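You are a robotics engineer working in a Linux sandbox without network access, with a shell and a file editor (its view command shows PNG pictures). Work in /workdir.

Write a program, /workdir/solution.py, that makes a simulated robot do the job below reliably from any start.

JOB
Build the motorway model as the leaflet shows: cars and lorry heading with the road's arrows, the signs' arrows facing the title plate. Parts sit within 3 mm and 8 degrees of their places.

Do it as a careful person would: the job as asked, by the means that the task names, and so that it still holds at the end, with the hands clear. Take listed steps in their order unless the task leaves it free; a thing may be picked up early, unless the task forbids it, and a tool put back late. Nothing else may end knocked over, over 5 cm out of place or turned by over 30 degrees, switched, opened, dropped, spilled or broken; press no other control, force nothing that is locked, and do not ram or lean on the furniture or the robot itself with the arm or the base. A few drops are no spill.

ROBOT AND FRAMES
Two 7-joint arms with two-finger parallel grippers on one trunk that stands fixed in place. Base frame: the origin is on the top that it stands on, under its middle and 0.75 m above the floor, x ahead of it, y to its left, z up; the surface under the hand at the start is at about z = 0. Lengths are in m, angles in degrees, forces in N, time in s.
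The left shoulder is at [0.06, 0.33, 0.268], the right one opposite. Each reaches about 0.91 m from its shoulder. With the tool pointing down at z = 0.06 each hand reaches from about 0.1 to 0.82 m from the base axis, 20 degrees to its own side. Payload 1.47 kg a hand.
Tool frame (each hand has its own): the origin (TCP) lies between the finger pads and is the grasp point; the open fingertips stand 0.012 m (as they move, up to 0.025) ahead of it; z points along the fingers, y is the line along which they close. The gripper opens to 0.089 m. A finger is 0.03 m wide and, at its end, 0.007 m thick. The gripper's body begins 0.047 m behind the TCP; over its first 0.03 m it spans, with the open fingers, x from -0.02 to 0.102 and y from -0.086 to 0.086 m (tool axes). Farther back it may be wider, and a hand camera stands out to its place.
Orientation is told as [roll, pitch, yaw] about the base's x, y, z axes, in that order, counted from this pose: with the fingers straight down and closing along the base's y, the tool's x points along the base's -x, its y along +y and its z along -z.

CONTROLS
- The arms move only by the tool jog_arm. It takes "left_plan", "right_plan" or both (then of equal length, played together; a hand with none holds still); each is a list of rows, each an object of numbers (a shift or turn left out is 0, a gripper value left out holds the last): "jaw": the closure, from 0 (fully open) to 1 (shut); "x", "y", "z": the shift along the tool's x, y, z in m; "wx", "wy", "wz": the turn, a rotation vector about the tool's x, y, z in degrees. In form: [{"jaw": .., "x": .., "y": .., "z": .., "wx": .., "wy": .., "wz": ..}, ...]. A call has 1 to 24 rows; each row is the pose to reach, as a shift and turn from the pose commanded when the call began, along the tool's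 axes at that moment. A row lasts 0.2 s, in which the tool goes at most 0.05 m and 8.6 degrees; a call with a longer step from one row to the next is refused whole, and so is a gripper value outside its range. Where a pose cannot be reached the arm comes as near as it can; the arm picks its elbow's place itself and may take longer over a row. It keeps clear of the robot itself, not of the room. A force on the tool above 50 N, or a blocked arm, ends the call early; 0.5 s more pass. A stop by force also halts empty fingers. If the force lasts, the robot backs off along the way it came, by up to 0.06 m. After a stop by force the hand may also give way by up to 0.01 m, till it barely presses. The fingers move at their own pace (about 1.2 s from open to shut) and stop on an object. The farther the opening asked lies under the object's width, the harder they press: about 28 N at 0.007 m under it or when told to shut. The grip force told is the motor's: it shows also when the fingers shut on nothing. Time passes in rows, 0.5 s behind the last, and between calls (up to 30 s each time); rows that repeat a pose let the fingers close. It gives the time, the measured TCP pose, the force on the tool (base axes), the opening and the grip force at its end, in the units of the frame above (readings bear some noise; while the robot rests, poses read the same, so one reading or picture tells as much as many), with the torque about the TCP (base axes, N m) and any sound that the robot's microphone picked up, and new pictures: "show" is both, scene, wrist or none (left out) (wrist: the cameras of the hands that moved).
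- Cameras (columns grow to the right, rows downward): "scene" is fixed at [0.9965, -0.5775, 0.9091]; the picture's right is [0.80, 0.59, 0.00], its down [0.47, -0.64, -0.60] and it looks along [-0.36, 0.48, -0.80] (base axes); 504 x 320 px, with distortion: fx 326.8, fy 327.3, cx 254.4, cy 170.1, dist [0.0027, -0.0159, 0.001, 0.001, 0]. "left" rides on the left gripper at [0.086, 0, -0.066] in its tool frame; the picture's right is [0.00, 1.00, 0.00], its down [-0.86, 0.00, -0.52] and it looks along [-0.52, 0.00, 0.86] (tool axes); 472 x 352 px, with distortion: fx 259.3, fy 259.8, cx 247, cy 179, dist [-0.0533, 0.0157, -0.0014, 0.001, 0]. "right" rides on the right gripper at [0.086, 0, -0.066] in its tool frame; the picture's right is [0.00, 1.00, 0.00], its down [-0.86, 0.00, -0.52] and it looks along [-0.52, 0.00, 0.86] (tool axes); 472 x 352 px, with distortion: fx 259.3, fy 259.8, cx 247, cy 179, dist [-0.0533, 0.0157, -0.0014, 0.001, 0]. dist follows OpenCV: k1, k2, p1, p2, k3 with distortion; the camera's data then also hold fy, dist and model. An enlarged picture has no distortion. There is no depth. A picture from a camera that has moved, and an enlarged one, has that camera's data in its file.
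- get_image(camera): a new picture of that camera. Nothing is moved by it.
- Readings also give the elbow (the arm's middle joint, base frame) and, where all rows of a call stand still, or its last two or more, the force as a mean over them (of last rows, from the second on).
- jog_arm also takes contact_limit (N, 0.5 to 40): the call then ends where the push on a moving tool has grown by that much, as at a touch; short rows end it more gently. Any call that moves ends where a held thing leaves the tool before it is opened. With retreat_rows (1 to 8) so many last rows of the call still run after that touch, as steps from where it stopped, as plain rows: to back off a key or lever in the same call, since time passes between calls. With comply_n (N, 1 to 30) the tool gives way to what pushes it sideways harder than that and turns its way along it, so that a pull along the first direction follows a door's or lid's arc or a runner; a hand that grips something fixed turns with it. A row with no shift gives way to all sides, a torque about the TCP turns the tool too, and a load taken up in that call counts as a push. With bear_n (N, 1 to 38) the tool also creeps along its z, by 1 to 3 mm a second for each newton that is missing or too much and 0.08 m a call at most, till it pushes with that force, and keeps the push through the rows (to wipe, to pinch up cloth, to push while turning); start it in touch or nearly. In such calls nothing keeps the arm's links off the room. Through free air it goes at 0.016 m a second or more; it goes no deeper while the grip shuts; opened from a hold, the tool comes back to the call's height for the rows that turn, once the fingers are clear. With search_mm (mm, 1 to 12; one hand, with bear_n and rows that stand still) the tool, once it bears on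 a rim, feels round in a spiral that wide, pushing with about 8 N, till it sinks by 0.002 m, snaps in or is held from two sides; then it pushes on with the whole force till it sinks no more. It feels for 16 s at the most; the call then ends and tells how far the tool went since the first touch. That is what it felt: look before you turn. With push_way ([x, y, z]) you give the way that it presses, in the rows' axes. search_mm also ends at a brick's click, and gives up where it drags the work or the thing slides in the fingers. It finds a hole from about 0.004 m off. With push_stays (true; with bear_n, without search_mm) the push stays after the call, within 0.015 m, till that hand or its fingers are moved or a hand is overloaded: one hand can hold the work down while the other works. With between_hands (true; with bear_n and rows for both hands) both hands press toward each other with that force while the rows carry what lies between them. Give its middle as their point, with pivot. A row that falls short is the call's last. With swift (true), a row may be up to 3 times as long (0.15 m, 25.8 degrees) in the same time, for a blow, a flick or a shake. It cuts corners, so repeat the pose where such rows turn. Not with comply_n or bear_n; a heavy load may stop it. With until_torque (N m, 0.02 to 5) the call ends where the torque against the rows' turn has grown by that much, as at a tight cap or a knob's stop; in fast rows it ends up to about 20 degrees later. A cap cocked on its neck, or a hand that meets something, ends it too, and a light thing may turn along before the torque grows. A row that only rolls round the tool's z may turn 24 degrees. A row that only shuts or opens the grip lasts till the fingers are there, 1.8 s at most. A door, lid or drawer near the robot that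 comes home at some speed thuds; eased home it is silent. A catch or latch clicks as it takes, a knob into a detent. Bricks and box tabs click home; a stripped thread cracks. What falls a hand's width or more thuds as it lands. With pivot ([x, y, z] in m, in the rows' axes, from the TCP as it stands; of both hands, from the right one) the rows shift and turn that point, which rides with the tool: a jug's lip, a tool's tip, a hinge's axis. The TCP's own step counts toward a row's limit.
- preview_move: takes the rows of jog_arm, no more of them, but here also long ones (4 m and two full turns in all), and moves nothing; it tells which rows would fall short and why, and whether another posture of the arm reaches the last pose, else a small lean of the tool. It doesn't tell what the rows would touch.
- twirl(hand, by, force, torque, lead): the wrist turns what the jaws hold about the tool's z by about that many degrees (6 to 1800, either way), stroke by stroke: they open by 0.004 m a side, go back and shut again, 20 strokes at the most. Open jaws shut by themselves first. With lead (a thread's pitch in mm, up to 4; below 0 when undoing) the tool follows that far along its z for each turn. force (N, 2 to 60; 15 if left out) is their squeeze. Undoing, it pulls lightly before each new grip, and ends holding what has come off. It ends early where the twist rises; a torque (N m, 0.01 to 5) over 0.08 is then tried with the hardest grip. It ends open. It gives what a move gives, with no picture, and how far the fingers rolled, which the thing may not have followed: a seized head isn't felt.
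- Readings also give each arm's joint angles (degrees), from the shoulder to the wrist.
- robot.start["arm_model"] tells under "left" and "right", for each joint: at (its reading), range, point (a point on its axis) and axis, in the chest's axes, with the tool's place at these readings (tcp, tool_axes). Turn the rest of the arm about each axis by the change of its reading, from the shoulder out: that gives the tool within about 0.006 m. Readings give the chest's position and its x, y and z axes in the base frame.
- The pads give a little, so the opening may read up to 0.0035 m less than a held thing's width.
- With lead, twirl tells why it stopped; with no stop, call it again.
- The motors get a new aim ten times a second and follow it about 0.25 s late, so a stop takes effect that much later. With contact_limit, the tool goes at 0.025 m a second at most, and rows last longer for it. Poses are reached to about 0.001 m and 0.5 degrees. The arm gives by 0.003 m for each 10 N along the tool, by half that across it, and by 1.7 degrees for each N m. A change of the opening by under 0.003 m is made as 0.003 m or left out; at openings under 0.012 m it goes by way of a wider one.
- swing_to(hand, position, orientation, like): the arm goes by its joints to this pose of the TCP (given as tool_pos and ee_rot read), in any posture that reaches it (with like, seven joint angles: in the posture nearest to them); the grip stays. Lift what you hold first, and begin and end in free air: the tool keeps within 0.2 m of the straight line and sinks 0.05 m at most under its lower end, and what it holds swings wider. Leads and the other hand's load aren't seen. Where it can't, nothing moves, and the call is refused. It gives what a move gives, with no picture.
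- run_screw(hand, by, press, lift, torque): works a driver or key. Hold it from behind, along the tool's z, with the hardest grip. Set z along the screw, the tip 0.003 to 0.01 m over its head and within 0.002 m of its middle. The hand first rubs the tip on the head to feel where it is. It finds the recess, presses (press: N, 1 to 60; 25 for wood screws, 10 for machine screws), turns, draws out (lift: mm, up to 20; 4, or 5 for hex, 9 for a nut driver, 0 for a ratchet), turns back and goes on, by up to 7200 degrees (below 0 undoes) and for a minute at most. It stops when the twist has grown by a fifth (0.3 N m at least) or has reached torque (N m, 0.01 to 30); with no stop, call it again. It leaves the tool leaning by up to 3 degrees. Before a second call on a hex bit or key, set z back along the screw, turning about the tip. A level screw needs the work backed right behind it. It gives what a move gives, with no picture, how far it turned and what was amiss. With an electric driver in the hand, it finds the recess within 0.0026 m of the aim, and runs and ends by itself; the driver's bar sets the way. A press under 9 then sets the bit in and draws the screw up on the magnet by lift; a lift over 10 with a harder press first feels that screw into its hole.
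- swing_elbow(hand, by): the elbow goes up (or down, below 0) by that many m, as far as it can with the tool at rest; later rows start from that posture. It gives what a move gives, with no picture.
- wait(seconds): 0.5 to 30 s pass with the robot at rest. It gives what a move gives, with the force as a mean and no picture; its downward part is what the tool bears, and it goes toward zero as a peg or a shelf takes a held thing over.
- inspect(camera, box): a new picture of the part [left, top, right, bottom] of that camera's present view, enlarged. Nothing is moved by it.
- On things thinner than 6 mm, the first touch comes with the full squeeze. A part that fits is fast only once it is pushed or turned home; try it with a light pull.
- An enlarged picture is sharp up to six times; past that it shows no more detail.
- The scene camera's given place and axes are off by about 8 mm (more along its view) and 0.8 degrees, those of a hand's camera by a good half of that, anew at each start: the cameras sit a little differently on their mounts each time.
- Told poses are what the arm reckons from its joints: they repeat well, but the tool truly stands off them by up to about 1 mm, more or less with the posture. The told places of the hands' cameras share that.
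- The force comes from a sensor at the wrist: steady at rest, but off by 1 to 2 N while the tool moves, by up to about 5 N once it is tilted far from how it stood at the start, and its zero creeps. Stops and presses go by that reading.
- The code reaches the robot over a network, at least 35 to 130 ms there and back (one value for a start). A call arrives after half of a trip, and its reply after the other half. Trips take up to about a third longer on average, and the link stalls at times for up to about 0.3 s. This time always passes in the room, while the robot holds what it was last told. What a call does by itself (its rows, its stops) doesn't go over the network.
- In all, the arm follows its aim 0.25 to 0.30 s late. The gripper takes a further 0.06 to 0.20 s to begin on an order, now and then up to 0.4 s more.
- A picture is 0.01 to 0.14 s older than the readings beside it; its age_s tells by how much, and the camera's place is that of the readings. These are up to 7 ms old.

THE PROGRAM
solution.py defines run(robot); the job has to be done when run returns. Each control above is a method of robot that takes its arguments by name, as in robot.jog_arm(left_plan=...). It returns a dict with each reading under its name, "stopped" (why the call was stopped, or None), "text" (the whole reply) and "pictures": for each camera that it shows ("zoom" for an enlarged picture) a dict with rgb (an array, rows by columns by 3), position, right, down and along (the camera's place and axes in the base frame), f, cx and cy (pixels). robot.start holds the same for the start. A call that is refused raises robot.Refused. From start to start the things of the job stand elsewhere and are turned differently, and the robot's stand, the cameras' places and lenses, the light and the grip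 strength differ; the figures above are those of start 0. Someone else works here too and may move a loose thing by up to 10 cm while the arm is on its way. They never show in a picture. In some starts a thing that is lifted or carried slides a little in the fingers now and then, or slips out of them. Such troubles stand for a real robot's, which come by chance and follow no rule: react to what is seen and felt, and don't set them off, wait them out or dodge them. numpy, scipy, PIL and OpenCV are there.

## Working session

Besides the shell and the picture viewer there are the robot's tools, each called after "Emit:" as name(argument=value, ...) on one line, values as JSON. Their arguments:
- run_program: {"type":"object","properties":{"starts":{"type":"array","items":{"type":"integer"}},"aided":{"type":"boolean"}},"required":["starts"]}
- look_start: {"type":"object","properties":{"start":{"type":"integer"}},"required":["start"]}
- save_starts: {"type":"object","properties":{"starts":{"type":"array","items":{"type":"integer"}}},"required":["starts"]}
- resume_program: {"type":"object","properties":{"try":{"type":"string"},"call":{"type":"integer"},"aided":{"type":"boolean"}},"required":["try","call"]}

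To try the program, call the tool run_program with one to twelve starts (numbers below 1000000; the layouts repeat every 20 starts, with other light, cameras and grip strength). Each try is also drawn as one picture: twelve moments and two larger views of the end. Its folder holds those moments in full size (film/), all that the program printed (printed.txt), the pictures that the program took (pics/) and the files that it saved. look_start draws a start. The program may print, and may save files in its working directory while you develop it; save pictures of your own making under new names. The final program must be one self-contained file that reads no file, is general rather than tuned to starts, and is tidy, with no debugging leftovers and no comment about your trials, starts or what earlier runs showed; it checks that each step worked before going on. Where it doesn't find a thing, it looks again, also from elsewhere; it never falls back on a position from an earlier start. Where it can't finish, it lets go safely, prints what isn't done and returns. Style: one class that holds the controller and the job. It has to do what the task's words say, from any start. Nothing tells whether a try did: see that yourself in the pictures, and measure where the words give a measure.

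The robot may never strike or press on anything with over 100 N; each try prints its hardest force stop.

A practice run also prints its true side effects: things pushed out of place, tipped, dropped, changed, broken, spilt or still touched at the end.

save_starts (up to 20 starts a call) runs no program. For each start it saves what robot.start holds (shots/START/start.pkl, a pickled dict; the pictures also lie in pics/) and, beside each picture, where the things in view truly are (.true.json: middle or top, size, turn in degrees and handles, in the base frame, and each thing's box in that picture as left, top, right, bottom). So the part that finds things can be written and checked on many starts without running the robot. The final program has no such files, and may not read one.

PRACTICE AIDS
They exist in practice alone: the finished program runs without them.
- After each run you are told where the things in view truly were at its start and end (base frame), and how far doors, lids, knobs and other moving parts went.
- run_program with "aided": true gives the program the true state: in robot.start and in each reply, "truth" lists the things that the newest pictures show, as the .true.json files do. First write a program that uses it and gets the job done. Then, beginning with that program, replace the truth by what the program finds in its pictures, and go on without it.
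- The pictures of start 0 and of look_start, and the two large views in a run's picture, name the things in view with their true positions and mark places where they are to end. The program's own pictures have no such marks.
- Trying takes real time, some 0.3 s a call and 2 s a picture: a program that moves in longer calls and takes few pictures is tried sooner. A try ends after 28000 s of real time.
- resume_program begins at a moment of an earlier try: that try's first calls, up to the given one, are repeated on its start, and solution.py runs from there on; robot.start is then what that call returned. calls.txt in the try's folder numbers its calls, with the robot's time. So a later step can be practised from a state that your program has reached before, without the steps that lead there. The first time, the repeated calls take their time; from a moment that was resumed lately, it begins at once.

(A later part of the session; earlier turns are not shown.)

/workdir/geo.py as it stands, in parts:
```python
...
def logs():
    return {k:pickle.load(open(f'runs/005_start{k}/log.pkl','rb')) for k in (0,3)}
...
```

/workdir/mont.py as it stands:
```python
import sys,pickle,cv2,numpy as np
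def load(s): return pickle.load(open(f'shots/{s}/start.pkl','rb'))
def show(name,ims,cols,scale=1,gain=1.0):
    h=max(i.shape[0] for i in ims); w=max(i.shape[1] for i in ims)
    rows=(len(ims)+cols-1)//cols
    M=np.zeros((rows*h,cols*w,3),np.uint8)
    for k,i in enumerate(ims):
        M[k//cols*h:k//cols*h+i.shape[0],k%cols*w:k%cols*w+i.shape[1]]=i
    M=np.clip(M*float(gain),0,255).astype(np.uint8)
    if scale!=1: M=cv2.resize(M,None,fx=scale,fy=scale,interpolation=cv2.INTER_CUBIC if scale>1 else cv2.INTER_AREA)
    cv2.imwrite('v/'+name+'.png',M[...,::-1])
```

View /workdir/v/a.png

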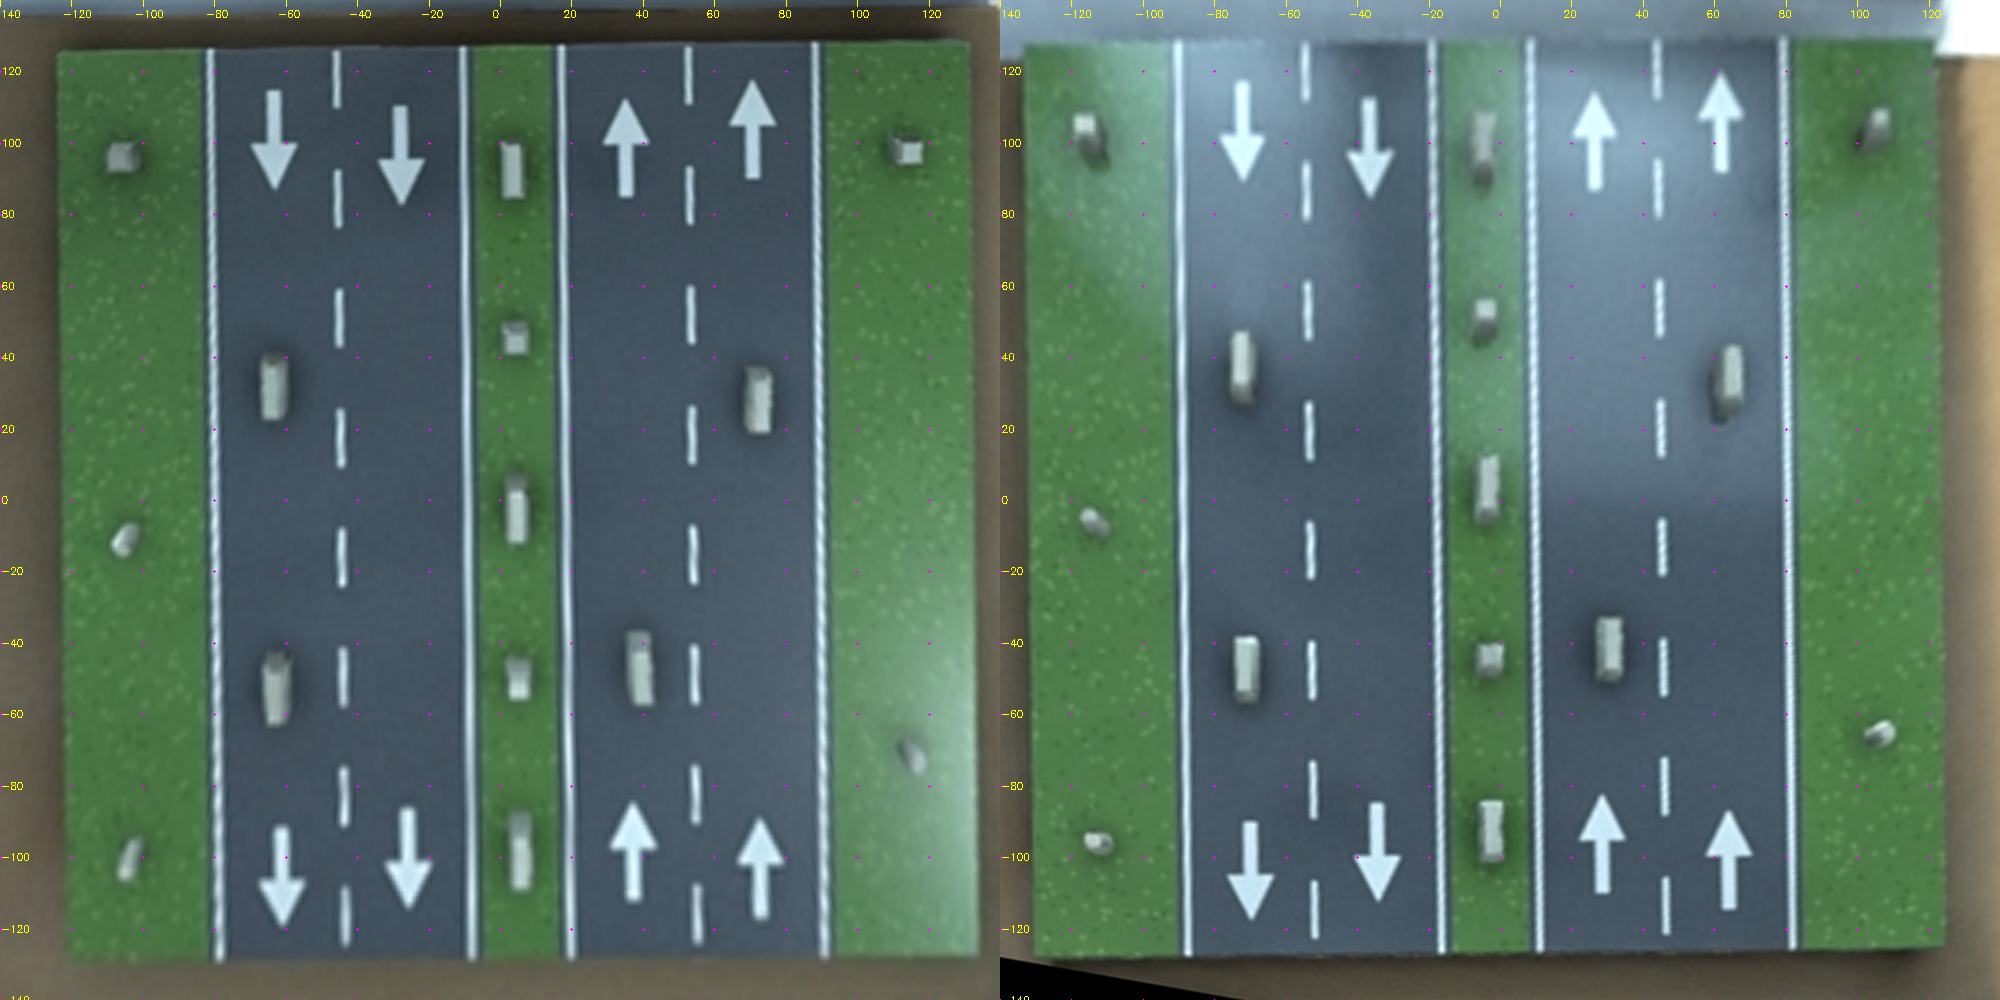

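```bash
cd /workdir
mkdir -p src; cat > src/a_geom.py <<'E'
"""Builds the motorway model of the leaflet with two arms.

Every part has a model of convex solids. Parts are found by matching these models to the
pictures of the hand cameras; grips and paths are chosen by testing a model of the gripper
against them. Lengths are in metres, except in the tables of shapes, which are in millimetres.
"""
from itertools import product
from types import SimpleNamespace as Record

import cv2
import numpy as np
from scipy.spatial import ConvexHull, cKDTree
from scipy.spatial.transform import Rotation

MM = 1e-3
HANDS = ("left", "right")
UP = np.array([0.0, 0.0, 1.0])


# ---------------------------------------------------------------- poses (4 x 4 matrices)

def unit(v):
    return v / np.maximum(np.linalg.norm(v, axis=-1, keepdims=True), 1e-12)


def frame(place=(0, 0, 0), axes=np.eye(3)):
    place, axes = np.asarray(place, float), np.asarray(axes, float)
    pose = np.zeros(np.broadcast_shapes(place.shape[:-1], axes.shape[:-2]) + (4, 4))
    pose[..., :3, :3], pose[..., :3, 3], pose[..., 3, 3] = axes, place, 1
    return pose


def shift(x=0.0, y=0.0, z=0.0):
    return frame((x, y, z))


def turn(axis, degrees):
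    """Poses turned about x, y or z by one angle or many."""
    vector = np.multiply.outer(np.radians(degrees), np.eye(3)["xyz".index(axis)])
    return frame(axes=Rotation.from_rotvec(vector).as_matrix())


def inverse(pose):
    axes = np.swapaxes(pose[..., :3, :3], -1, -2)
    return frame(-(axes @ pose[..., :3, 3:])[..., 0], axes)


def carry(pose, points):
    return points @ np.swapaxes(pose[..., :3, :3], -1, -2) + pose[..., None, :3, 3]


def nudged(pose, step):
    """The pose shifted and turned along its own axes by (x, y, z, rotation vector)."""
    return pose @ frame(step[:3], Rotation.from_rotvec(step[3:]).as_matrix())


def offset(start, end):
    """The step that nudges one pose into another."""
    between = inverse(start) @ end
    turned = Rotation.from_matrix(between[..., :3, :3]).as_rotvec()
    return np.concatenate([between[..., :3, 3], turned], -1)


def adjoint(pose):
    """Maps a step along the axes of a pose to the same step along its parent's axes."""
    axes = pose[:3, :3]
    return np.block([[axes, np.cross(pose[:3, 3], axes.T).T], [np.zeros((3, 3)), axes]])


def trust(millimetres, degrees):
    """Weights of a guess with these spreads along and about its three axes."""
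    spread = np.r_[np.ones(3) * millimetres * MM, np.radians(np.ones(3) * degrees)]
    return np.diag(spread ** -2)


def heading(pose):
    return np.degrees(np.arctan2(pose[1, 0], pose[0, 0]))


# ---------------------------------------------------------------- shapes (millimetres)

def solid(colour, corners, rounding=0.0):
    """The hull of the corners, swollen by the rounding."""
    return Record(colour=colour, corners=np.array(corners, float) * MM, rounding=rounding * MM)


def block(colour, x, y, z, rounding=0.0):
    """A box; each extent is a range or a width about zero."""
    spans = [(-s / 2, s / 2) if np.isscalar(s) else s for s in (x, y, z)]
    return solid(colour, list(product(*[(a + rounding, b - rounding) for a, b in spans])), rounding)


def lathe(colour, profile, sides=16, at=(0, 0)):
    angles = np.arange(sides) * 2 * np.pi / sides
    return solid(colour, [(at[0] + r * np.cos(a), at[1] + r * np.sin(a), z)
                          for r, z in profile for a in angles])


def rod(colour, start, end, radius):
    across = np.linalg.svd(np.subtract(end, start)[None])[2][1:] * 0.01
    return solid(colour, [np.add(p, s * a) for p in (start, end) for a in across for s in (1, -1)],
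                 radius)


def peg(colour, x, y, z, width, length, height, chamfer=1.4, taper=2.5):
    levels = [(0, 0), (0, height - taper), (chamfer, height)]
    return solid(colour, [(x + i * (width / 2 - c), y + j * (length / 2 - c), z + h)
                          for c, h in levels for i in (1, -1) for j in (1, -1)])


def patch(colour, normal, level, corners, brighter=0):
    """A flat mark on the face with that normal ("+x", "-z", ...); it may be known to be
    brighter (1) or darker (-1) than what lies round it."""
    axis = "xyz".index(normal[1])
    return Record(colour=colour, brighter=brighter, normal=np.eye(3)[axis] * int(normal[0] + "1"),
                  corners=np.insert(np.array(corners, float), axis, level, 1) * MM)


def oblong(u, v, width, height):
    return [(u + i * width / 2, v + j * height / 2) for i, j in ((-1, -1), (1, -1), (1, 1), (-1, 1))]


def disc(u, v, radius):
    return [(u + radius * np.cos(a), v + radius * np.sin(a)) for a in np.arange(10) * np.pi / 5]


def inside(planes, points, margin=0.0):
    return (points @ planes[:, :3].T + planes[:, 3]).max(-1) < margin


def hull_edges(body, hull):
    """The edges of a solid with the normals of the two faces that meet there."""
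    for face, others in enumerate(hull.neighbors):
        for corner, other in enumerate(others):
            one, two = hull.equations[[face, other], :3]
            if face < other and one @ two < 0.9999:
                start, end = body.corners[np.delete(hull.simplices[face], corner)]
                sharp = one @ two < 0.85 and body.rounding < 1.1 * MM
                yield start, end, one, two, unit(one + two), body.rounding, sharp, 0


def patch_edges(mark):
    following = np.roll(mark.corners, -1, 0)
    sense = np.sign(np.cross(mark.corners, following).sum(0) @ mark.normal)
    for start, end in zip(mark.corners, following):
        out = sense * unit(np.cross(end - start, mark.normal))
        yield start, end, mark.normal, mark.normal, out, 0.0, True, mark.brighter


def skin(body, hull, spacing):
    """Evenly spread points on a solid, with their normals."""
    corners = body.corners[hull.simplices]
    sides = corners[:, 1:] - corners[:, :1]
    area = np.linalg.norm(np.cross(sides[:, 0], sides[:, 1]), axis=1) / 2
    weight = area + body.rounding * np.linalg.norm(sides, axis=2).max(1) / 2
    index = np.arange(max(int(weight.sum() / spacing ** 2), 4)) + 0.5
    face = np.searchsorted(np.cumsum(weight) / weight.sum(), index / len(index))
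    mix = index[:, None] * [0.754878, 0.569840] % 1
    mix = np.where(mix.sum(1, keepdims=True) > 1, 1 - mix, mix)
    normals = hull.equations[face, :3]
    return corners[face, 0] + (mix[..., None] * sides[face]).sum(1) + body.rounding * normals, normals


def build(solids, marks=(), spacing=1.5):
    """Samples the edges and faces of a shape."""
    hulls = [ConvexHull(body.corners) for body in solids]
    planes = [np.unique(hull.equations.round(7), axis=0) - [0, 0, 0, body.rounding]
              for body, hull in zip(solids, hulls)]
    edges = [(k, *edge) for k, pair in enumerate(zip(solids, hulls)) for edge in hull_edges(*pair)]
    edges += [(-1, *edge) for mark in marks for edge in patch_edges(mark)]
    owner, start, end, one, two, out, rounding, sharp, brighter = map(np.array, zip(*edges))
    counts = np.round(np.linalg.norm(end - start, axis=1) / (spacing * MM) + 0.1).astype(int)
    edge = np.repeat(np.arange(len(edges)), counts)
    part_way = np.concatenate([(np.arange(n) + 0.5) / max(n, 1) for n in counts])[:, None]
    points, normals, colours = [], [], []
    for k, (body, hull) in enumerate(zip(solids, hulls)):
        spots, facing = skin(body, hull, 1.7 * spacing * MM)
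        bare = np.ones(len(spots), bool)
        for other in planes[:k] + planes[k + 1:]:
            bare &= ~inside(other, spots + 0.2 * MM * facing)
        paint = np.full(len(spots), body.colour, dtype="U8")
        for mark in marks:
            flat = np.abs(mark.normal) < 0.5
            border = (mark.corners[:, flat] / MM).astype(np.float32)
            near = (facing @ mark.normal > 0.9) & (np.abs((spots - mark.corners[0]) @ mark.normal) < MM)
            for i in np.flatnonzero(near):
                if cv2.pointPolygonTest(border, tuple(spots[i, flat] / MM), False) > 0:
                    paint[i] = mark.colour
        points.append(spots[bare]), normals.append(facing[bare]), colours.append(paint[bare])
    corners = np.concatenate([body.corners + body.rounding * way for body in solids
                              for way in np.r_[np.eye(3), -np.eye(3)]])
    return Record(
        planes=planes, corners=corners[ConvexHull(corners).vertices],
        middle=(corners.min(0) + corners.max(0)) / 2, size=np.ptp(corners, axis=0),
        skin=np.concatenate(points), normals=np.concatenate(normals), paint=np.concatenate(colours),
        points=start[edge] + part_way * (end - start)[edge], along=unit(end - start)[edge],
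        one=one[edge], two=two[edge], out=out[edge], rounding=rounding[edge], sharp=sharp[edge],
        brighter=brighter[edge], owner=owner[edge], edge=edge)
E
cat > src/c_vision.py <<'E'


# ---------------------------------------------------------------- pictures

def project(view, points):
    """Pixels and depths of points given in the camera's axes."""
    depth = np.maximum(points[..., 2], 1e-3)
    return points[..., :2] / depth[..., None] * view.f + view.centre, depth


def in_picture(view, pixels, border=2):
    rows, columns = view.image.shape[:2]
    return ((pixels[..., 0] > border) & (pixels[..., 0] < columns - 1 - border)
            & (pixels[..., 1] > border) & (pixels[..., 1] < rows - 1 - border))


def hidden(planes, points, eye, margin):
    """Whether a solid, swollen by the margin, stands between the points and the eye."""
    near = points @ planes[:, :3].T + planes[:, 3] - margin
    far = planes[:, :3] @ eye + planes[:, 3] - margin
    crossing = near / np.where(np.abs(near - far) < 1e-12, 1e-12, near - far)
    enters = np.where(near > 0, np.where(far > 0, 2, crossing), 0).max(1)
    return enters < np.where((near <= 0) & (far > 0), crossing, 1).min(1)


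def unblocked(points, eye, blockers):
    """Which points no blocker, a shape with its pose in the points' axes, hides."""
    clear = np.ones(len(points), bool)
    for shape, pose in blockers:
        back = inverse(pose)
        spots, source = carry(back, points), carry(back, eye[None])[0]
        miss = np.linalg.norm(np.cross(shape.middle - source, unit(spots - source)), axis=1)
        near = np.flatnonzero(miss < np.linalg.norm(shape.size) / 2 + 2 * MM)
        for planes in shape.planes if len(near) else ():
            clear[near[hidden(planes, spots[near], source, shape.blur)]] = False
    return clear


def outline(shape, pose, view, blockers=()):
    """The edge samples that the view shows, with pixels, normals and how a step moves them."""
    seen = inverse(view.pose) @ pose
    eye = inverse(seen)[:3, 3]
    sight = unit(eye - shape.points)
    one, two = (shape.one * sight).sum(1), (shape.two * sight).sum(1)
    rim = (one > 0) != (two > 0)
    index = np.flatnonzero(rim | shape.sharp & (np.minimum(one, two) > 0.15))
    across = unit(np.cross(shape.along[index], sight[index]))
    across *= np.where((across * shape.out[index]).sum(1) < 0, -1, 1)[:, None]
    bulge = np.where(rim[index, None], across, shape.out[index])
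    points = shape.points[index] + shape.rounding[index, None] * bulge
    spots = carry(seen, points)
    pixels, depth = project(view, spots)
    keep = in_picture(view, pixels, 3) & (depth > 0.02)
    for k, planes in enumerate(shape.planes):
        rest = np.flatnonzero(keep & (shape.owner[index] != k))
        keep[rest[hidden(planes, points[rest], eye, -0.25 * MM)]] = False
    keep[keep] = unblocked(points[keep], eye, [(s, inverse(pose) @ p) for s, p in blockers])
    across, points, depth = across[keep], points[keep], depth[keep]
    tilt = (across @ seen[:3, :3].T)[:, :2]
    gain = view.f / depth / np.linalg.norm(tilt, axis=1)
    return Record(index=index[keep], rim=rim[index[keep]], pixels=pixels[keep], normals=unit(tilt),
                  gain=gain, slope=np.c_[across, np.cross(points, across)] * gain[:, None])


def contrast(view, line, brighter, reach):
    """How sharply the picture changes across each edge sample, pixel by pixel along its normal."""
    steps = np.arange(-reach - 1, reach + 2)
    along = line.normals[:, ::-1] * [-1, 1]
    profile = 0
    for aside in (-1.5, 0, 1.5):
        spots = (line.pixels + aside * along)[:, None] + steps[:, None] * line.normals[:, None]
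        profile = profile + cv2.remap(view.image, spots.astype(np.float32), None, cv2.INTER_LINEAR,
                                      borderMode=cv2.BORDER_REPLICATE)
    change = (profile[:, :-2] - profile[:, 2:]) / 6
    signed = np.maximum(change[..., 0] * brighter[:, None], 0)
    return np.where(brighter[:, None] != 0, signed, np.linalg.norm(change, axis=2))


def match(view, line, brighter, spread):
    """Each sample's distance to the likeliest edge within about the spread (pixels), and that
    edge's worth from 0 to 1."""
    reach = int(2.5 * spread) + 2
    strength = contrast(view, line, brighter, reach)
    before, here, after = strength[:, :-2], strength[:, 1:-1], strength[:, 2:]
    peak = (here >= before) & (here > after)
    place = np.arange(1 - reach, reach) + np.clip(
        0.5 * (after - before) / np.maximum(2 * here - before - after, 1e-6), -0.5, 0.5)
    worth = peak * here ** 2 / (here ** 2 + view.faint ** 2)
    rank = worth * (here + 1e-6) ** 0.3 * np.exp(-0.5 * (place / spread) ** 2)
    best = np.arange(len(rank)), rank.argmax(1)
    return place[best], worth[best]


def fit(shape, pose, views, guess, weights, spreads=(3, 2, 1, 0.5, 0.3)):
    """Moves a pose till the shape's edges lie on those in the views.

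    A view comes with the things that block it. The guess holds the pose with its weights;
    the spreads (mm) tell how far off the edges are sought in each round."""
    result = Record(pose=pose, weights=np.zeros((6, 6)), support=0.0, count=0)
    for spread in spreads:
        slopes, gaps, worths, scales = [], [], [], []
        for view, blockers in views:
            line = outline(shape, result.pose, view, blockers)
            if len(line.index):
                scale = max(spread * MM * np.median(line.gain), 0.9)
                gap, worth = match(view, line, shape.brighter[line.index], scale)
                slopes.append(line.slope), gaps.append(gap), worths.append(worth)
                scales.append(np.full(len(gap), scale))
        if not slopes:
            break
        slope, gap, worth, scale = map(np.concatenate, (slopes, gaps, worths, scales))
        pull, step = offset(result.pose, guess), np.zeros(6)
        for narrowing in (1.0, 0.8, 0.6, 0.6):
            weight = worth / (1 + ((gap - slope @ step) / (narrowing * scale)) ** 2) ** 2 / scale ** 2
            result.weights = slope.T @ (slope * weight[:, None]) / 2
            step = np.linalg.solve(result.weights + weights, slope.T @ (weight * gap) / 2 + weights @ pull)
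        result.pose, result.count = nudged(result.pose, step), len(gap)
        result.support = np.mean(worth * np.exp(-0.5 * ((gap - slope @ step) / scale) ** 2))
    return result


def camera_pose(picture):
    axes = np.array([picture["right"], picture["down"], picture["along"]]).T
    return frame(picture["position"], Rotation.from_matrix(axes).as_matrix())


def develop(picture):
    """A view without distortion, as brightness and two colour differences."""
    rgb, f, centre = picture["rgb"], picture["f"], np.array([picture["cx"], picture["cy"]])
    if "dist" in picture:
        lens = np.array([[f, 0, centre[0]], [0, picture["fy"], centre[1]], [0, 0, 1]])
        ideal = np.array([[f, 0, centre[0]], [0, f, centre[1]], [0, 0, 1]])
        rgb = cv2.undistort(rgb, lens, np.array(picture["dist"], float), None, ideal)
    smooth = cv2.GaussianBlur(rgb.astype(np.float32), (0, 0), 0.7)
    image = np.log(smooth + 25) @ np.float32([[0.3, 1, 0.5], [0.5, -1, 0.5], [0.2, 0, -1]])
    grain = np.median(np.linalg.norm(image[:, 2:] - image[:, :-2], axis=2)) / 2
    return Record(rgb=smooth, image=image, f=f, centre=centre, faint=max(2 * grain, 0.008),
                  told=camera_pose(picture), pose=camera_pose(picture))
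E
cat > dev.py <<'E'
import sys,glob,pickle,time
exec(open('/workdir/src/a_geom.py').read()); exec(open('/workdir/src/c_vision.py').read())
from mont import show
from geo import logs,lab,ortho,tri,onz
np.set_printoptions(precision=3,suppress=True,linewidth=170)
def overlay(view,items,gain=1.3,scale=1):
    im=np.clip(view.rgb*gain,0,255).astype(np.uint8)
    if scale!=1: im=cv2.resize(im,None,fx=scale,fy=scale,interpolation=cv2.INTER_CUBIC)
    for it in items:
        l=outline(it[0],it[1],view,it[2] if len(it)>2 else ())
        for p in l.pixels: cv2.circle(im,tuple((((p+.5)*scale-.5)*16).astype(int)),10,(255,0,255),-1,cv2.LINE_AA,4)
    return im
E
cat > fitbase.py <<'E'
from dev import *
from scipy.optimize import least_squares
# joint fit of marking layout, per-view pose
P=dict(l1=14,l2=86,lw=1.6,dx=50,d0=118.8,dp=34,dl=16,dw=1.6,a1=32,a2=68,ya=103.5,yb=99.3,al=29,ah=12.5,aw=13.5,sw=4,half=130)
def marks(p):
    m=[]
    for s in (1,-1):
        for x in (p['l1'],p['l2']): m.append(patch('white','+z',0,oblong(s*x,0,p['lw'],256),1))
        for k in range(8): m.append(patch('white','+z',0,oblong(s*p['dx'],p['d0']-k*p['dp'],p['dw'],p['dl']),1))
        for x,y in ((p['a1'],p['yb']),(p['a2'],p['ya'])):
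            for e in (1,-1):
                t=p['al']/2; n=t-p['ah']; w=p['sw']/2; W=p['aw']/2
                m.append(patch('white','+z',0,[(s*x+a,e*y+s*b) for a,b in [(-w,-t),(w,-t),(w,n),(W,n),(0,t),(-W,n),(-w,n)]],1))
    return m
def shp(p): return build([block('green',260,260,(-12,0))],marks(p),2.0)
L=logs()
V=[(k,i,L[k][i]['cam'],develop(L[k][i]['pic'])) for k in L for i in range(len(L[k])) if L[k][i]['tag'] in('base','basetop','peg')]
S=shp(P); B=shift(.502,0,.017)@turn('z',90); out={}
for k,i,h,v in V:
    best=None
    for dx in (-.005,0,.005):
      for dy in (-.005,0,.005):
        g=B@shift(dx,dy,0); r=fit(S,g,[(v,())],g,trust(5,1),(4,3,2,1.5,1,.6,.4,.3))
        if best is None or r.support>best.support: best=r
    print(k,i,h,offset(B,best.pose)*[1e3,1e3,1e3,57,57,57],'%.2f'%best.support,best.count,'%.3f'%v.faint); out[k,i]=best.pose
pickle.dump(out,open('basefit0.pkl','wb'))
show('a',[overlay(v,[(S,out[k,i])],scale=2) for k,i,h,v in V if (k,i) in [(3,5),(3,7)]],2)
E
python3 fitbase.py
```

```text
0 0 left [-0.916  0.286  6.027 -0.138 -0.036  0.067] 0.87 2140 0.011
0 1 left [ 1.232  0.98   5.268 -0.052 -0.057  0.14 ] 0.84 2140 0.012
0 2 left [ 2.473 -1.058  5.884 -0.071  0.075  0.15 ] 0.86 2124 0.013
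0 3 left [-0.142 -2.007  5.689  0.055  0.045  0.143] 0.84 2140 0.013
0 4 left [ 0.499  1.457  6.296  0.025 -0.105  0.162] 0.71 2338 0.013
0 30 right [-0.976 -4.509  6.397  0.352  0.057  0.235] 0.84 2140 0.021
0 31 right [ 5.393 -1.763  6.462 -0.449  0.618  0.249] 0.78 2140 0.023
0 32 right [ 3.214  3.646  6.439 -0.646 -0.22   0.294] 0.81 2140 0.023
0 33 right [-3.914  1.656  6.395 -0.009 -0.648  0.242] 0.77 2140 0.023
3 0 right [ 5.158 -3.025 -0.24   0.042  0.002  0.671] 0.78 2140 0.011
3 1 right [ 3.855  4.814 -0.506 -0.08   0.265  0.604] 0.77 2140 0.012
3 2 right [-3.982  3.678 -0.468  0.031  0.131  0.647] 0.78 2133 0.013
3 3 right [-2.831 -5.004 -0.465 -0.301 -0.181  0.689] 0.76 2140 0.012
3 4 right [ 5.614  1.785  0.175  0.147 -0.16   0.482] 0.63 2351 0.014
3 5 right [ 4.579 -1.889  0.833  0.024 -0.606  0.605] 0.89 620 0.012
3 6 right [ 3.332 -2.631  0.74  -0.045 -0.461  0.629] 0.85 701 0.012
3 7 right [ 3.153 -3.923 -0.456  0.028 -0.304  0.659] 0.86 727 0.012
3 8 right [ 4.467 -2.877 -0.067  0.031 -0.061  0.631] 0.88 629 0.012
3 9 right [ 1.1    4.867  1.485  0.032 -0.196  0.2  ] 0.79 298 0.012
3 10 right [2.365 5.636 0.285 0.248 0.058 0.514] 0.86 370 0.011
3 11 right [0.966 7.41  1.419 0.033 0.204 0.168] 0.95 263 0.011
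3 12 right [-3.515  3.814  3.394  0.266  0.678  0.537] 0.89 279 0.010
3 13 right [-1.614  5.625  4.461 -0.001  0.998  0.108] 0.94 196 0.009
```

View /workdir/v/a.png

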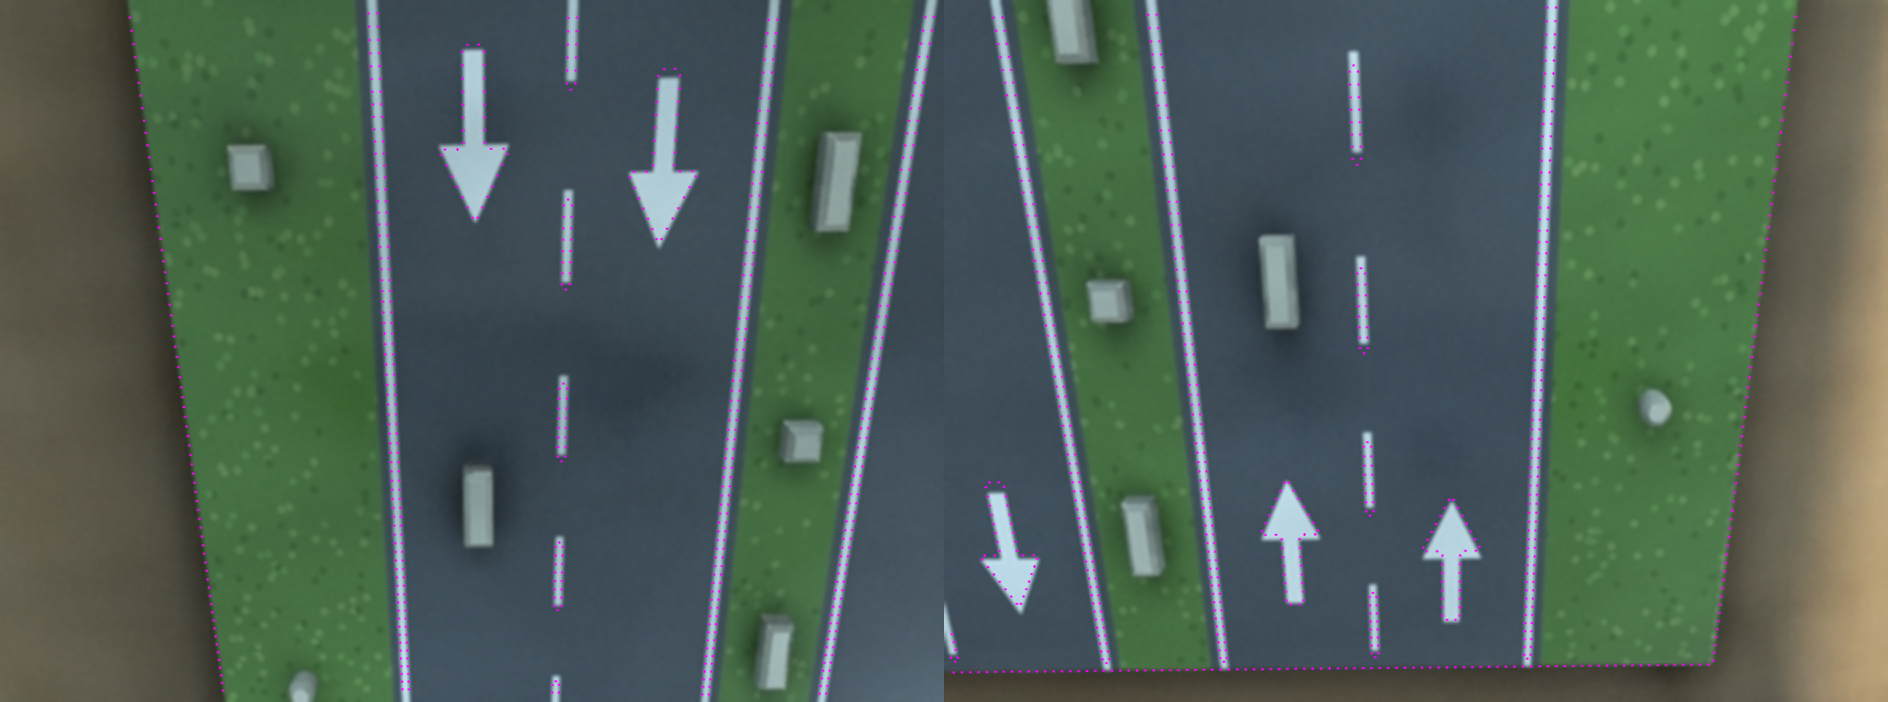

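```bash
cd /workdir; cat >> dev.py <<'E'
def shapefit(fn,P,free,poses,obs,vtrust,ptrust=None,spreads=(2,1,.6,.4,.3,.25),quiet=False,pprior=3.0):
    """obs: list of [instance, view, correction(6)] ; returns P, poses"""
    P=dict(P); P0=dict(P); n=len(free); keys=list(poses); pose0=dict(poses); poses=dict(poses)
    for sp in spreads:
        S=fn(P); D=[]
        for k in free:
            Q=dict(P); Q[k]+=0.003; S2=fn(Q)
            j=cKDTree(np.c_[S2.points,S2.out*2e-4]).query(np.c_[S.points,S.out*2e-4])[1]
            d=(S2.points[j]-S.points)/0.003; d[np.linalg.norm(d,axis=1)>0.012]=0
            D.append((d,(S2.rounding[j]-S.rounding)/0.003))
        N=n+6*len(keys)+6*len(obs); H=np.zeros((N,N)); g=np.zeros(N); sup=[]
        for m,(key,v,c) in enumerate(obs):
            T=nudged(poses[key],c); l=outline(S,T,v)
            if len(l.index)==0: sup.append(0); continue
            sc=max(sp*MM*np.median(l.gain),.9); gap,w=match(v,l,S.brighter[l.index],sc)
            sup.append(np.mean(w*np.exp(-.5*(gap/sc)**2)))
            w=w/(1+(gap/(.8*sc))**2)**2/sc**2
            J=np.zeros((len(gap),N))
            for a,(d,dr) in enumerate(D):
                J[:,a]=(l.slope[:,:3]*d[l.index]).sum(1)+dr[l.index]*np.where(l.rim,l.gain,(l.slope[:,:3]*S.out[l.index]).sum(1))
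            a=n+6*keys.index(key); J[:,a:a+6]=l.slope; b=n+6*len(keys)+6*m; J[:,b:b+6]=l.slope
            H+=J.T@(J*w[:,None]); g+=J.T@(w*gap)
            H[b:b+6,b:b+6]+=vtrust; g[b:b+6]-=vtrust@c
        for m in range(len(obs)):
            b=n+6*len(keys)+6*m; H[b:b+6,b:b+6]+=np.eye(6)
        for a,k in enumerate(free): H[a,a]+=pprior**-2; g[a]+=(P0[k]-P[k])*pprior**-2
        for m,k in enumerate(keys):
            a=n+6*m; W=(ptrust or {}).get(k,trust(5,5)); H[a:a+6,a:a+6]+=W; g[a:a+6]+=W@offset(poses[k],pose0[k])
        C=np.linalg.inv(H); x=C@g
        for a,k in enumerate(free): P[k]+=x[a]
        for m,k in enumerate(keys): poses[k]=nudged(poses[k],x[n+6*m:n+6*m+6])
        for m,o in enumerate(obs): o[2]=o[2]+x[n+6*len(keys)+6*m:][:6]
    if not quiet: print(', '.join('%s=%.2f(%.2f)'%(k,P[k],C[a,a]**.5) for a,k in enumerate(free))); print('support',np.array(sup))
    return P,poses
def pp(T): return '%s rot %s'%(T[:3,3]*1e3,Rotation.from_matrix(T[:3,:3]).as_euler('xyz',degrees=True))
E
cat > fitbase2.py <<'E'
from dev import *
P=dict(l1=14,l2=86,lw=1.6,dx=50,d0=119,dp=34,dl=16,dw=1.6,a1=32,a2=68,ya=103.5,yb=99.3,al=28,ah=12.5,aw=13.5,sw=4,th=16)
for k,v in dict(hx=0,h1=95,h2=0,h3=-95,l1y=47.5,l2y=-47.5,wx=-68,wy=35,yx=-68,yy=-48,rx=33,ry=-43,kx=68,ky=32,px=110,py=100,t1x=-110,t1y=-8,t2x=-110,t2y=-98,t3x=110,t3y=-68,
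  hw=6,hl=16,cw=6,cl=16,kw=6,kl=16,lw2=6,pw=7,tr=2.8,H=8,ch=1.4,tp=2.5).items(): P[k]=v
def marks(p):
    m=[]
    for s in (1,-1):
        for x in (p['l1'],p['l2']): m.append(patch('white','+z',0,oblong(s*x,0,p['lw'],259),1))
        for k in range(8): m.append(patch('white','+z',0,oblong(s*p['dx'],p['d0']-k*p['dp'],p['dw'],p['dl']),1))
        for x,y in ((p['a1'],p['yb']),(p['a2'],p['ya'])):
            for e in (1,-1):
                t=p['al']/2; n=t-p['ah']; w=p['sw']/2; W=p['aw']/2
                m.append(patch('white','+z',0,[(s*x+a,e*y+s*b) for a,b in [(-w,-t),(w,-t),(w,n),(W,n),(0,t),(-W,n),(-w,n)]],1))
    return m
def pegs(p):
    f=lambda x,y,w,l: peg('grey',x,y,0,w,l,p['H'],p['ch'],p['tp'])
    return [f(p['hx'],p[k],p['hw'],p['hl']) for k in('h1','h2','h3')]+[f(p['hx'],p[k],p['lw2'],p['lw2']) for k in('l1y','l2y')]+[f(p[k+'x'],p[k+'y'],p['cw'],p['cl']) for k in 'wyr']+[f(p['kx'],p['ky'],p['kw'],p['kl'])]+[f(s*p['px'],p['py'],p['pw'],p['pw']) for s in(1,-1)]+[lathe('grey',[(p['tr'],0),(p['tr'],p['H']-p['tp']),(p['tr']-p['ch'],p['H'])],12,(p[f't{k}x'],p[f't{k}y'])) for k in (1,2,3)]
import types
_skin=skin
def shp(p): return build([block('green',260,260,(-p['th'],0))]+pegs(p),marks(p),1.5)
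import dev; dev.skin=lambda b,h,s:_skin(b,h,0.05)
L=logs(); F=pickle.load(open('basefit0.pkl','rb'))
V={ki:develop(L[ki[0]][ki[1]]['pic']) for ki in F}
obs=[[ki,V[ki],np.zeros(6)] for ki in F]
P,F=shapefit(shp,P,list(P),F,obs,trust(.001,.0001),spreads=(1.5,1,1,.7,.5,.4,.3,.3))
pickle.dump((P,F),open('basefit1.pkl','wb'))
S=shp(P); info={ki:fit(S,F[ki],[(V[ki],())],F[ki],trust(5,1),(.3,.3)) for ki in F}
pickle.dump({ki:(r.pose,r.weights) for ki,r in info.items()},open('basefit2.pkl','wb'))
show('a',[overlay(V[ki],[(S,F[ki])],scale=2) for ki in [(3,10),(3,12)]],2)
E
time python3 fitbase2.py
```

```text
l1=14.08(0.01), l2=86.16(0.01), lw=2.68(0.01), dx=50.12(0.01), d0=121.39(0.05), dp=34.11(0.01), dl=16.49(0.05), dw=2.82(0.03), a1=32.10(0.02), a2=68.18(0.02), ya=105.19(0.03), yb=100.21(0.03), al=31.36(0.13), ah=14.01(0.07), aw=14.23(0.08), sw=4.14(0.03), th=14.99(0.12), hx=0.08(0.02), h1=96.09(0.06), h2=-0.02(0.05), h3=-96.08(0.06), l1y=47.98(0.05), l2y=-48.02(0.05), wx=-68.13(0.05), wy=35.04(0.07), yx=-68.15(0.04), yy=-49.96(0.07), rx=34.13(0.04), ry=-44.97(0.07), kx=68.26(0.04), ky=30.12(0.07), px=110.31(0.04), py=100.28(0.04), t1x=-110.26(0.07), t1y=-7.94(0.07), t2x=-110.18(0.06), t2y=-98.06(0.07), t3x=110.40(0.07), t3y=-69.93(0.07), hw=5.90(0.05), hl=15.98(0.06), cw=5.88(0.05), cl=15.71(0.08), kw=5.83(0.09), kl=15.65(0.13), lw2=6.94(0.05), pw=7.00(0.05), tr=2.88(0.03), H=7.85(0.04), ch=0.45(0.02), tp=1.58(0.13)
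support [0.951 0.945 0.942 0.941 0.834 0.93  0.919 0.918 0.912 0.938 0.915 0.927 0.919 0.77  0.689 0.721 0.736 0.691 0.792 0.758 0.659 0.767 0.715]
real	0m25.398s
user	0m31.671s
sys	0m0.483s
```

View /workdir/v/a.png

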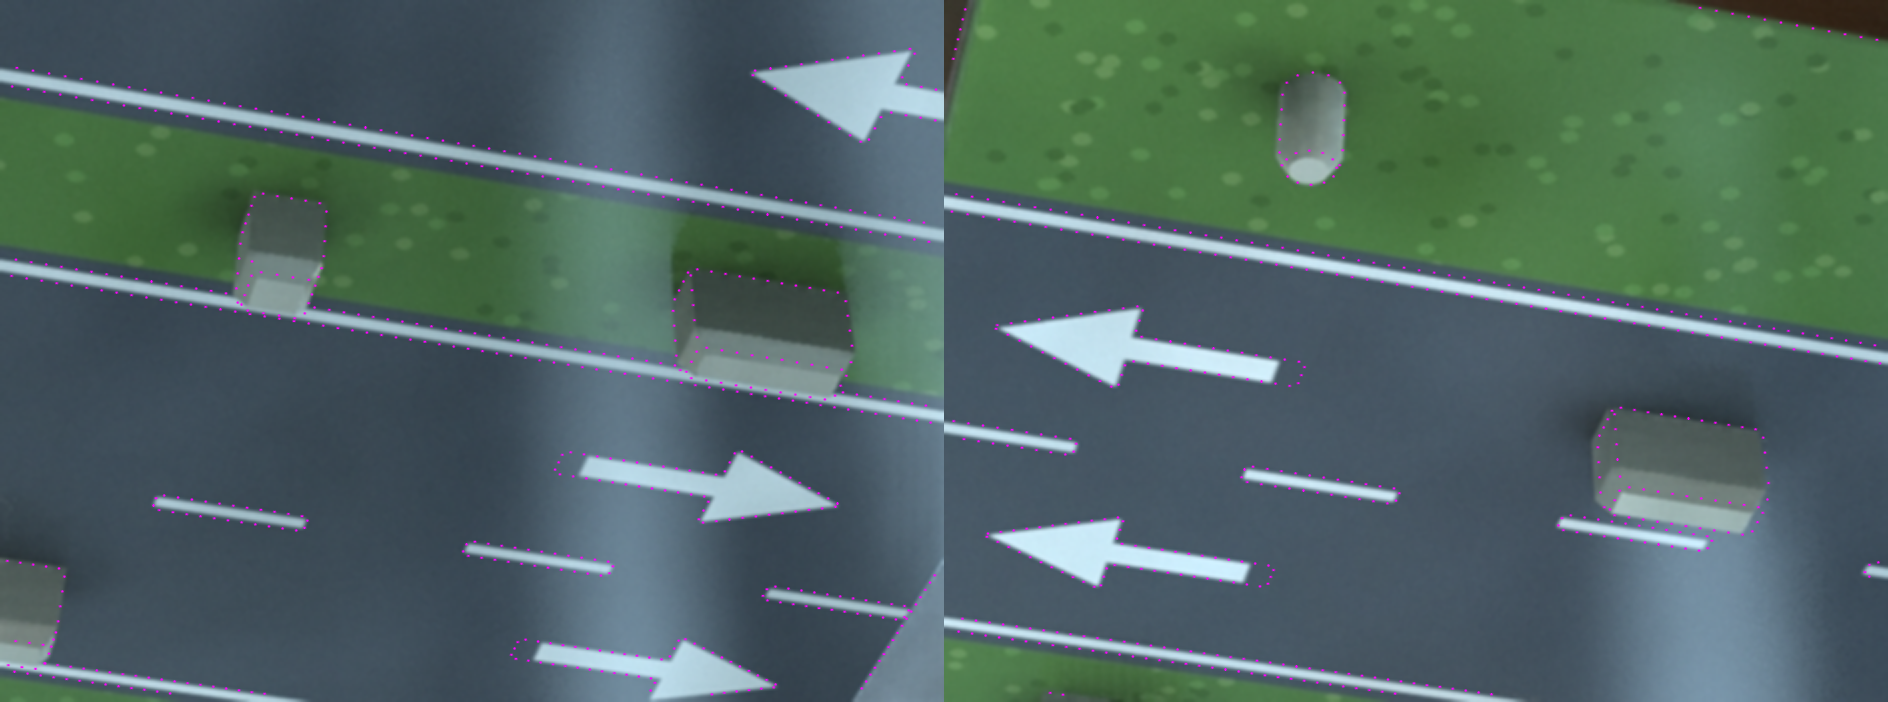

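```bash
cd /workdir; python3 - <<'E'
s=open('src/c_vision.py').read()
s=s.replace("""    steps = np.arange(-reach - 1, reach + 2)""","""    steps = np.arange(-reach - 3, reach + 4)""")
s=s.replace("""    change = (profile[:, :-2] - profile[:, 2:]) / 6
    signed = np.maximum(change[..., 0] * brighter[:, None], 0)
    return np.where(brighter[:, None] != 0, signed, np.linalg.norm(change, axis=2))
""","""    light = profile[..., 0]
    change = (profile[:, 2:-4] - profile[:, 4:-2]) / 2
    ridge = (light[:, 2:-4] + light[:, 3:-3] + light[:, 4:-2]) / 6 - (light[:, :-6] + light[:, 6:]) / 4
    kind = brighter[:, None]
    strength = np.select([kind == 0, kind == RIDGE], [np.linalg.norm(change, axis=2), ridge],
                         change[..., 0] * kind)
    return np.maximum(strength, 0) / (light.mean(1, keepdims=True) + 3 * DARK)
""")
s=s.replace("""    image = np.log(smooth + 25) @ np.float32([[0.3, 1, 0.5], [0.5, -1, 0.5], [0.2, 0, -1]])
    grain = np.median(np.linalg.norm(image[:, 2:] - image[:, :-2], axis=2)) / 2""","""    image = smooth @ np.float32([[0.3, 1, 0.5], [0.5, -1, 0.5], [0.2, 0, -1]])
    change = np.linalg.norm(image[:, 2:] - image[:, :-2], axis=2) / 2
    grain = np.median(change / (image[:, 1:-1, 0] + DARK))""")
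s=s.replace("# ---------------------------------------------------------------- pictures\n","# ---------------------------------------------------------------- pictures\n\nDARK = 25.0  # added to the brightness that contrasts are measured against\n\n")
open('src/c_vision.py','w').write(s)
s=open('src/a_geom.py').read()
s=s.replace('''UP = np''','''RIDGE = 2  # marks a thin bright line, which is matched by its middle
UP = np''')
s=s.replace('''    sense = np.sign(np.cross(mark.corners, following).sum(0) @ mark.normal)
    for start, end in zip(mark.corners, following):''','''    sense = 1 if np.cross(mark.corners, following).sum(0) @ mark.normal >= 0 else -1
    for start, end in zip(mark.corners, following[:1] if len(following) == 2 else following):''')
s=s.replace("        for mark in marks:\n            flat","        for mark in (m for m in marks if len(m.corners) > 2):\n            flat")
open('src/a_geom.py','w').write(s)
E
cat > fitbase2.py <<'E'
from dev import *
P=dict(l1=14,l2=86,dx=50,d0=121,dp=34,dl=16,a1=32,a2=68,ya=105,yb=100,tip=15,tail=13,neck=2,aw=13.5,sw=4,th=16,w=6,l=16,sq=7,tr=3,H=8,ch=1.5,tp=3,half=130)
def marks(p):
    m=[]
    for s in (1,-1):
        for x in (p['l1'],p['l2']): m.append(patch('white','+z',0,[(s*x,-128),(s*x,128)],RIDGE))
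        for k in range(8):
            y=p['d0']-k*p['dp']; h=p['dl']/2; x=s*p['dx']
            m.append(patch('white','+z',0,[(x,y-h+1),(x,y+h-1)],RIDGE))
        for x,y in ((p['a1'],p['yb']),(p['a2'],p['ya'])):
            for e in (1,-1):
                t=p['tail']; n=p['neck']; w=p['sw']/2; W=p['aw']/2
                m.append(patch('white','+z',0,[(s*x+a,e*y+s*b) for a,b in [(-w,-t),(w,-t),(w,n),(W,n),(0,p['tip']),(-W,n),(-w,n)]],1))
    return m
def pegs(p):
    f=lambda x,y,w,l: peg('grey',x,y,0,w,l,p['H'],p['ch'],p['tp'])
    return [f(x,y,p['w'],p['l']) for x,y in [(0,96),(0,0),(0,-96),(-68,35),(-68,-50),(34,-45),(68,30)]]+[f(x,y,p['sq'],p['sq']) for x,y in [(0,48),(0,-48),(110,100),(-110,100)]]+[lathe('grey',[(p['tr'],0),(p['tr'],p['H']-p['tp']),(p['tr']-p['ch'],p['H'])],12,a) for a in [(-110,-8),(-110,-98),(110,-70)]]
_skin=skin
def shp(p): return build([block('green',2*p['half'],2*p['half'],(-p['th'],0))]+pegs(p),marks(p),1.5)
import dev; dev.skin=lambda b,h,s:_skin(b,h,0.05)
L=logs(); F=pickle.load(open('basefit1.pkl','rb'))[1]
V={ki:develop(L[ki[0]][ki[1]]['pic']) for ki in F}
obs=[[ki,V[ki],np.zeros(6)] for ki in F]
P,F=shapefit(shp,P,[k for k in P if k not in('l2','d0','dp','dl')],F,obs,trust(.001,.0001),spreads=(1,.7,.5,.4,.3,.3,.2))
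S=shp(P); info={ki:fit(S,F[ki],[(V[ki],())],F[ki],trust(5,1),(.3,.3)) for ki in F}
pickle.dump({ki:(r.pose,r.weights) for ki,r in info.items()},open('basefit2.pkl','wb'))
show('a',[overlay(V[ki],[(S,F[ki])],scale=2)[:500] for ki in [(3,10),(3,12)]],2)
# hand-eye
MOUNT={h:frame([.0862,0,z],np.array([[0,1,0],[-.8559,0,-.5172],[-.5172,0,.8559]]).T) for h,z in(('left',-.0658),('right',-.0673))}
CAL={}
for k,hs in [(0,['left']),(0,['right']),(3,['right'])]:
  for h in hs:
    ks=[ki for ki in F if ki[0]==k and L[k][ki[1]]['cam']==h]; B=shift(.502,0,.022)@turn('z',90); C=np.eye(4)
    for it in range(3):
        H=np.zeros((12,12)); g=np.zeros(12); res=[]
        for ki in ks:
            told=V[ki].told; seen=inverse(told)@info[ki].pose; T=told@C@seen
            J=np.c_[np.eye(6),-adjoint(inverse(seen))]; A=adjoint(inverse(seen))
            W=np.linalg.inv(np.linalg.inv(info[ki].weights+1e-3*np.eye(6))+A@np.linalg.inv(trust(.3,.03))@A.T)
            e=offset(B,T); H+=J.T@W@J; g+=J.T@W@e; res.append(e*[1e3,1e3,1e3,57,57,57])
        W=trust([50,50,.01],[.01,.01,5]); H[:6,:6]+=W; H[6:,6:]+=trust(6,.6); g[6:]+=trust(6,.6)@offset(C,np.eye(4))
        x=np.linalg.solve(H,g); B=nudged(B,x[:6]); C=nudged(C,x[6:])
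    print(k,h,'base',pp(B),'cam',pp(C)); print(np.array(res).round(2)); CAL[k,h]=C
pickle.dump(CAL,open('cal.pkl','wb'))
E
time python3 fitbase2.py
```

```text
l1=14.04(0.01), dx=50.03(0.02), a1=32.03(0.02), a2=68.04(0.02), ya=105.03(0.03), yb=100.09(0.03), tip=15.63(0.07), tail=13.16(0.04), neck=1.79(0.03), aw=13.55(0.07), sw=3.86(0.03), th=15.81(0.11), w=5.72(0.03), l=15.71(0.05), sq=6.79(0.04), tr=2.74(0.03), H=7.92(0.03), ch=0.62(0.02), tp=1.84(0.11), half=129.65(0.02)
support [0.945 0.943 0.939 0.939 0.816 0.919 0.918 0.911 0.913 0.934 0.914 0.913 0.918 0.758 0.888 0.907 0.917 0.897 0.795 0.856 0.721 0.839 0.841]
0 left base [502.433   0.738  22.   ] rot [-0.004 -0.012 90.133] cam [ 2.014 -0.116  1.714] rot [-0.026 -0.069 -0.049]
[[-0.02 -0.24  0.11 -0.05  0.05 -0.03]
 [-0.26 -0.05 -0.49 -0.02 -0.01  0.01]
 [ 0.05 -0.01  0.06 -0.02 -0.05  0.01]
 [-0.06 -0.02 -0.07  0.03 -0.03  0.05]
 [ 0.41  0.44  0.55  0.03 -0.13 -0.05]]
0 right base [502.165   0.8    22.   ] rot [-0.021 -0.014 90.284] cam [ 1.024 -7.588 -0.709] rot [-0.502  0.14   0.023]
[[ 0.07 -0.02 -0.05 -0.05 -0.08 -0.  ]
 [ 0.09  0.05  0.12 -0.08 -0.07  0.02]
 [ 0.12 -0.13  0.08 -0.1  -0.04 -0.02]
 [-0.03  0.   -0.15 -0.09 -0.04  0.  ]]
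3 right base [502.029   0.135  22.   ] rot [ 0.01 -0.01 90.15] cam [-2.142 -0.363 -5.465] rot [-0.004 -0.492  0.259]
[[-0.27  0.09 -0.28  0.08 -0.05 -0.01]
 [ 0.33 -0.32 -0.5  -0.03 -0.02 -0.03]
 [ 0.42 -0.28 -0.33 -0.07  0.05 -0.01]
 [ 0.44  0.03 -0.43 -0.06 -0.03  0.04]
 [-0.62  0.77  0.72  0.08  0.16  0.03]
 [ 0.22 -0.11 -0.17  0.03  0.27  0.  ]
 [-0.09 -0.12  0.3   0.    0.03 -0.02]
 [-0.19 -0.31 -0.36  0.02 -0.21  0.05]
 [ 0.04 -0.52 -0.34  0.04 -0.32  0.01]
 [-3.06 -1.45  2.39 -0.26 -0.18 -0.36]
 [ 1.79  0.24 -1.25 -0.03 -0.28 -0.11]
 [-1.46  0.77  1.38 -0.73  0.4  -1.21]
 [-0.78 -0.05  0.71  0.14 -0.03  0.18]
 [-6.11 -1.27  5.96  0.11  1.15  0.13]]
real	0m7.918s
user	0m11.058s
sys	0m0.227s
```

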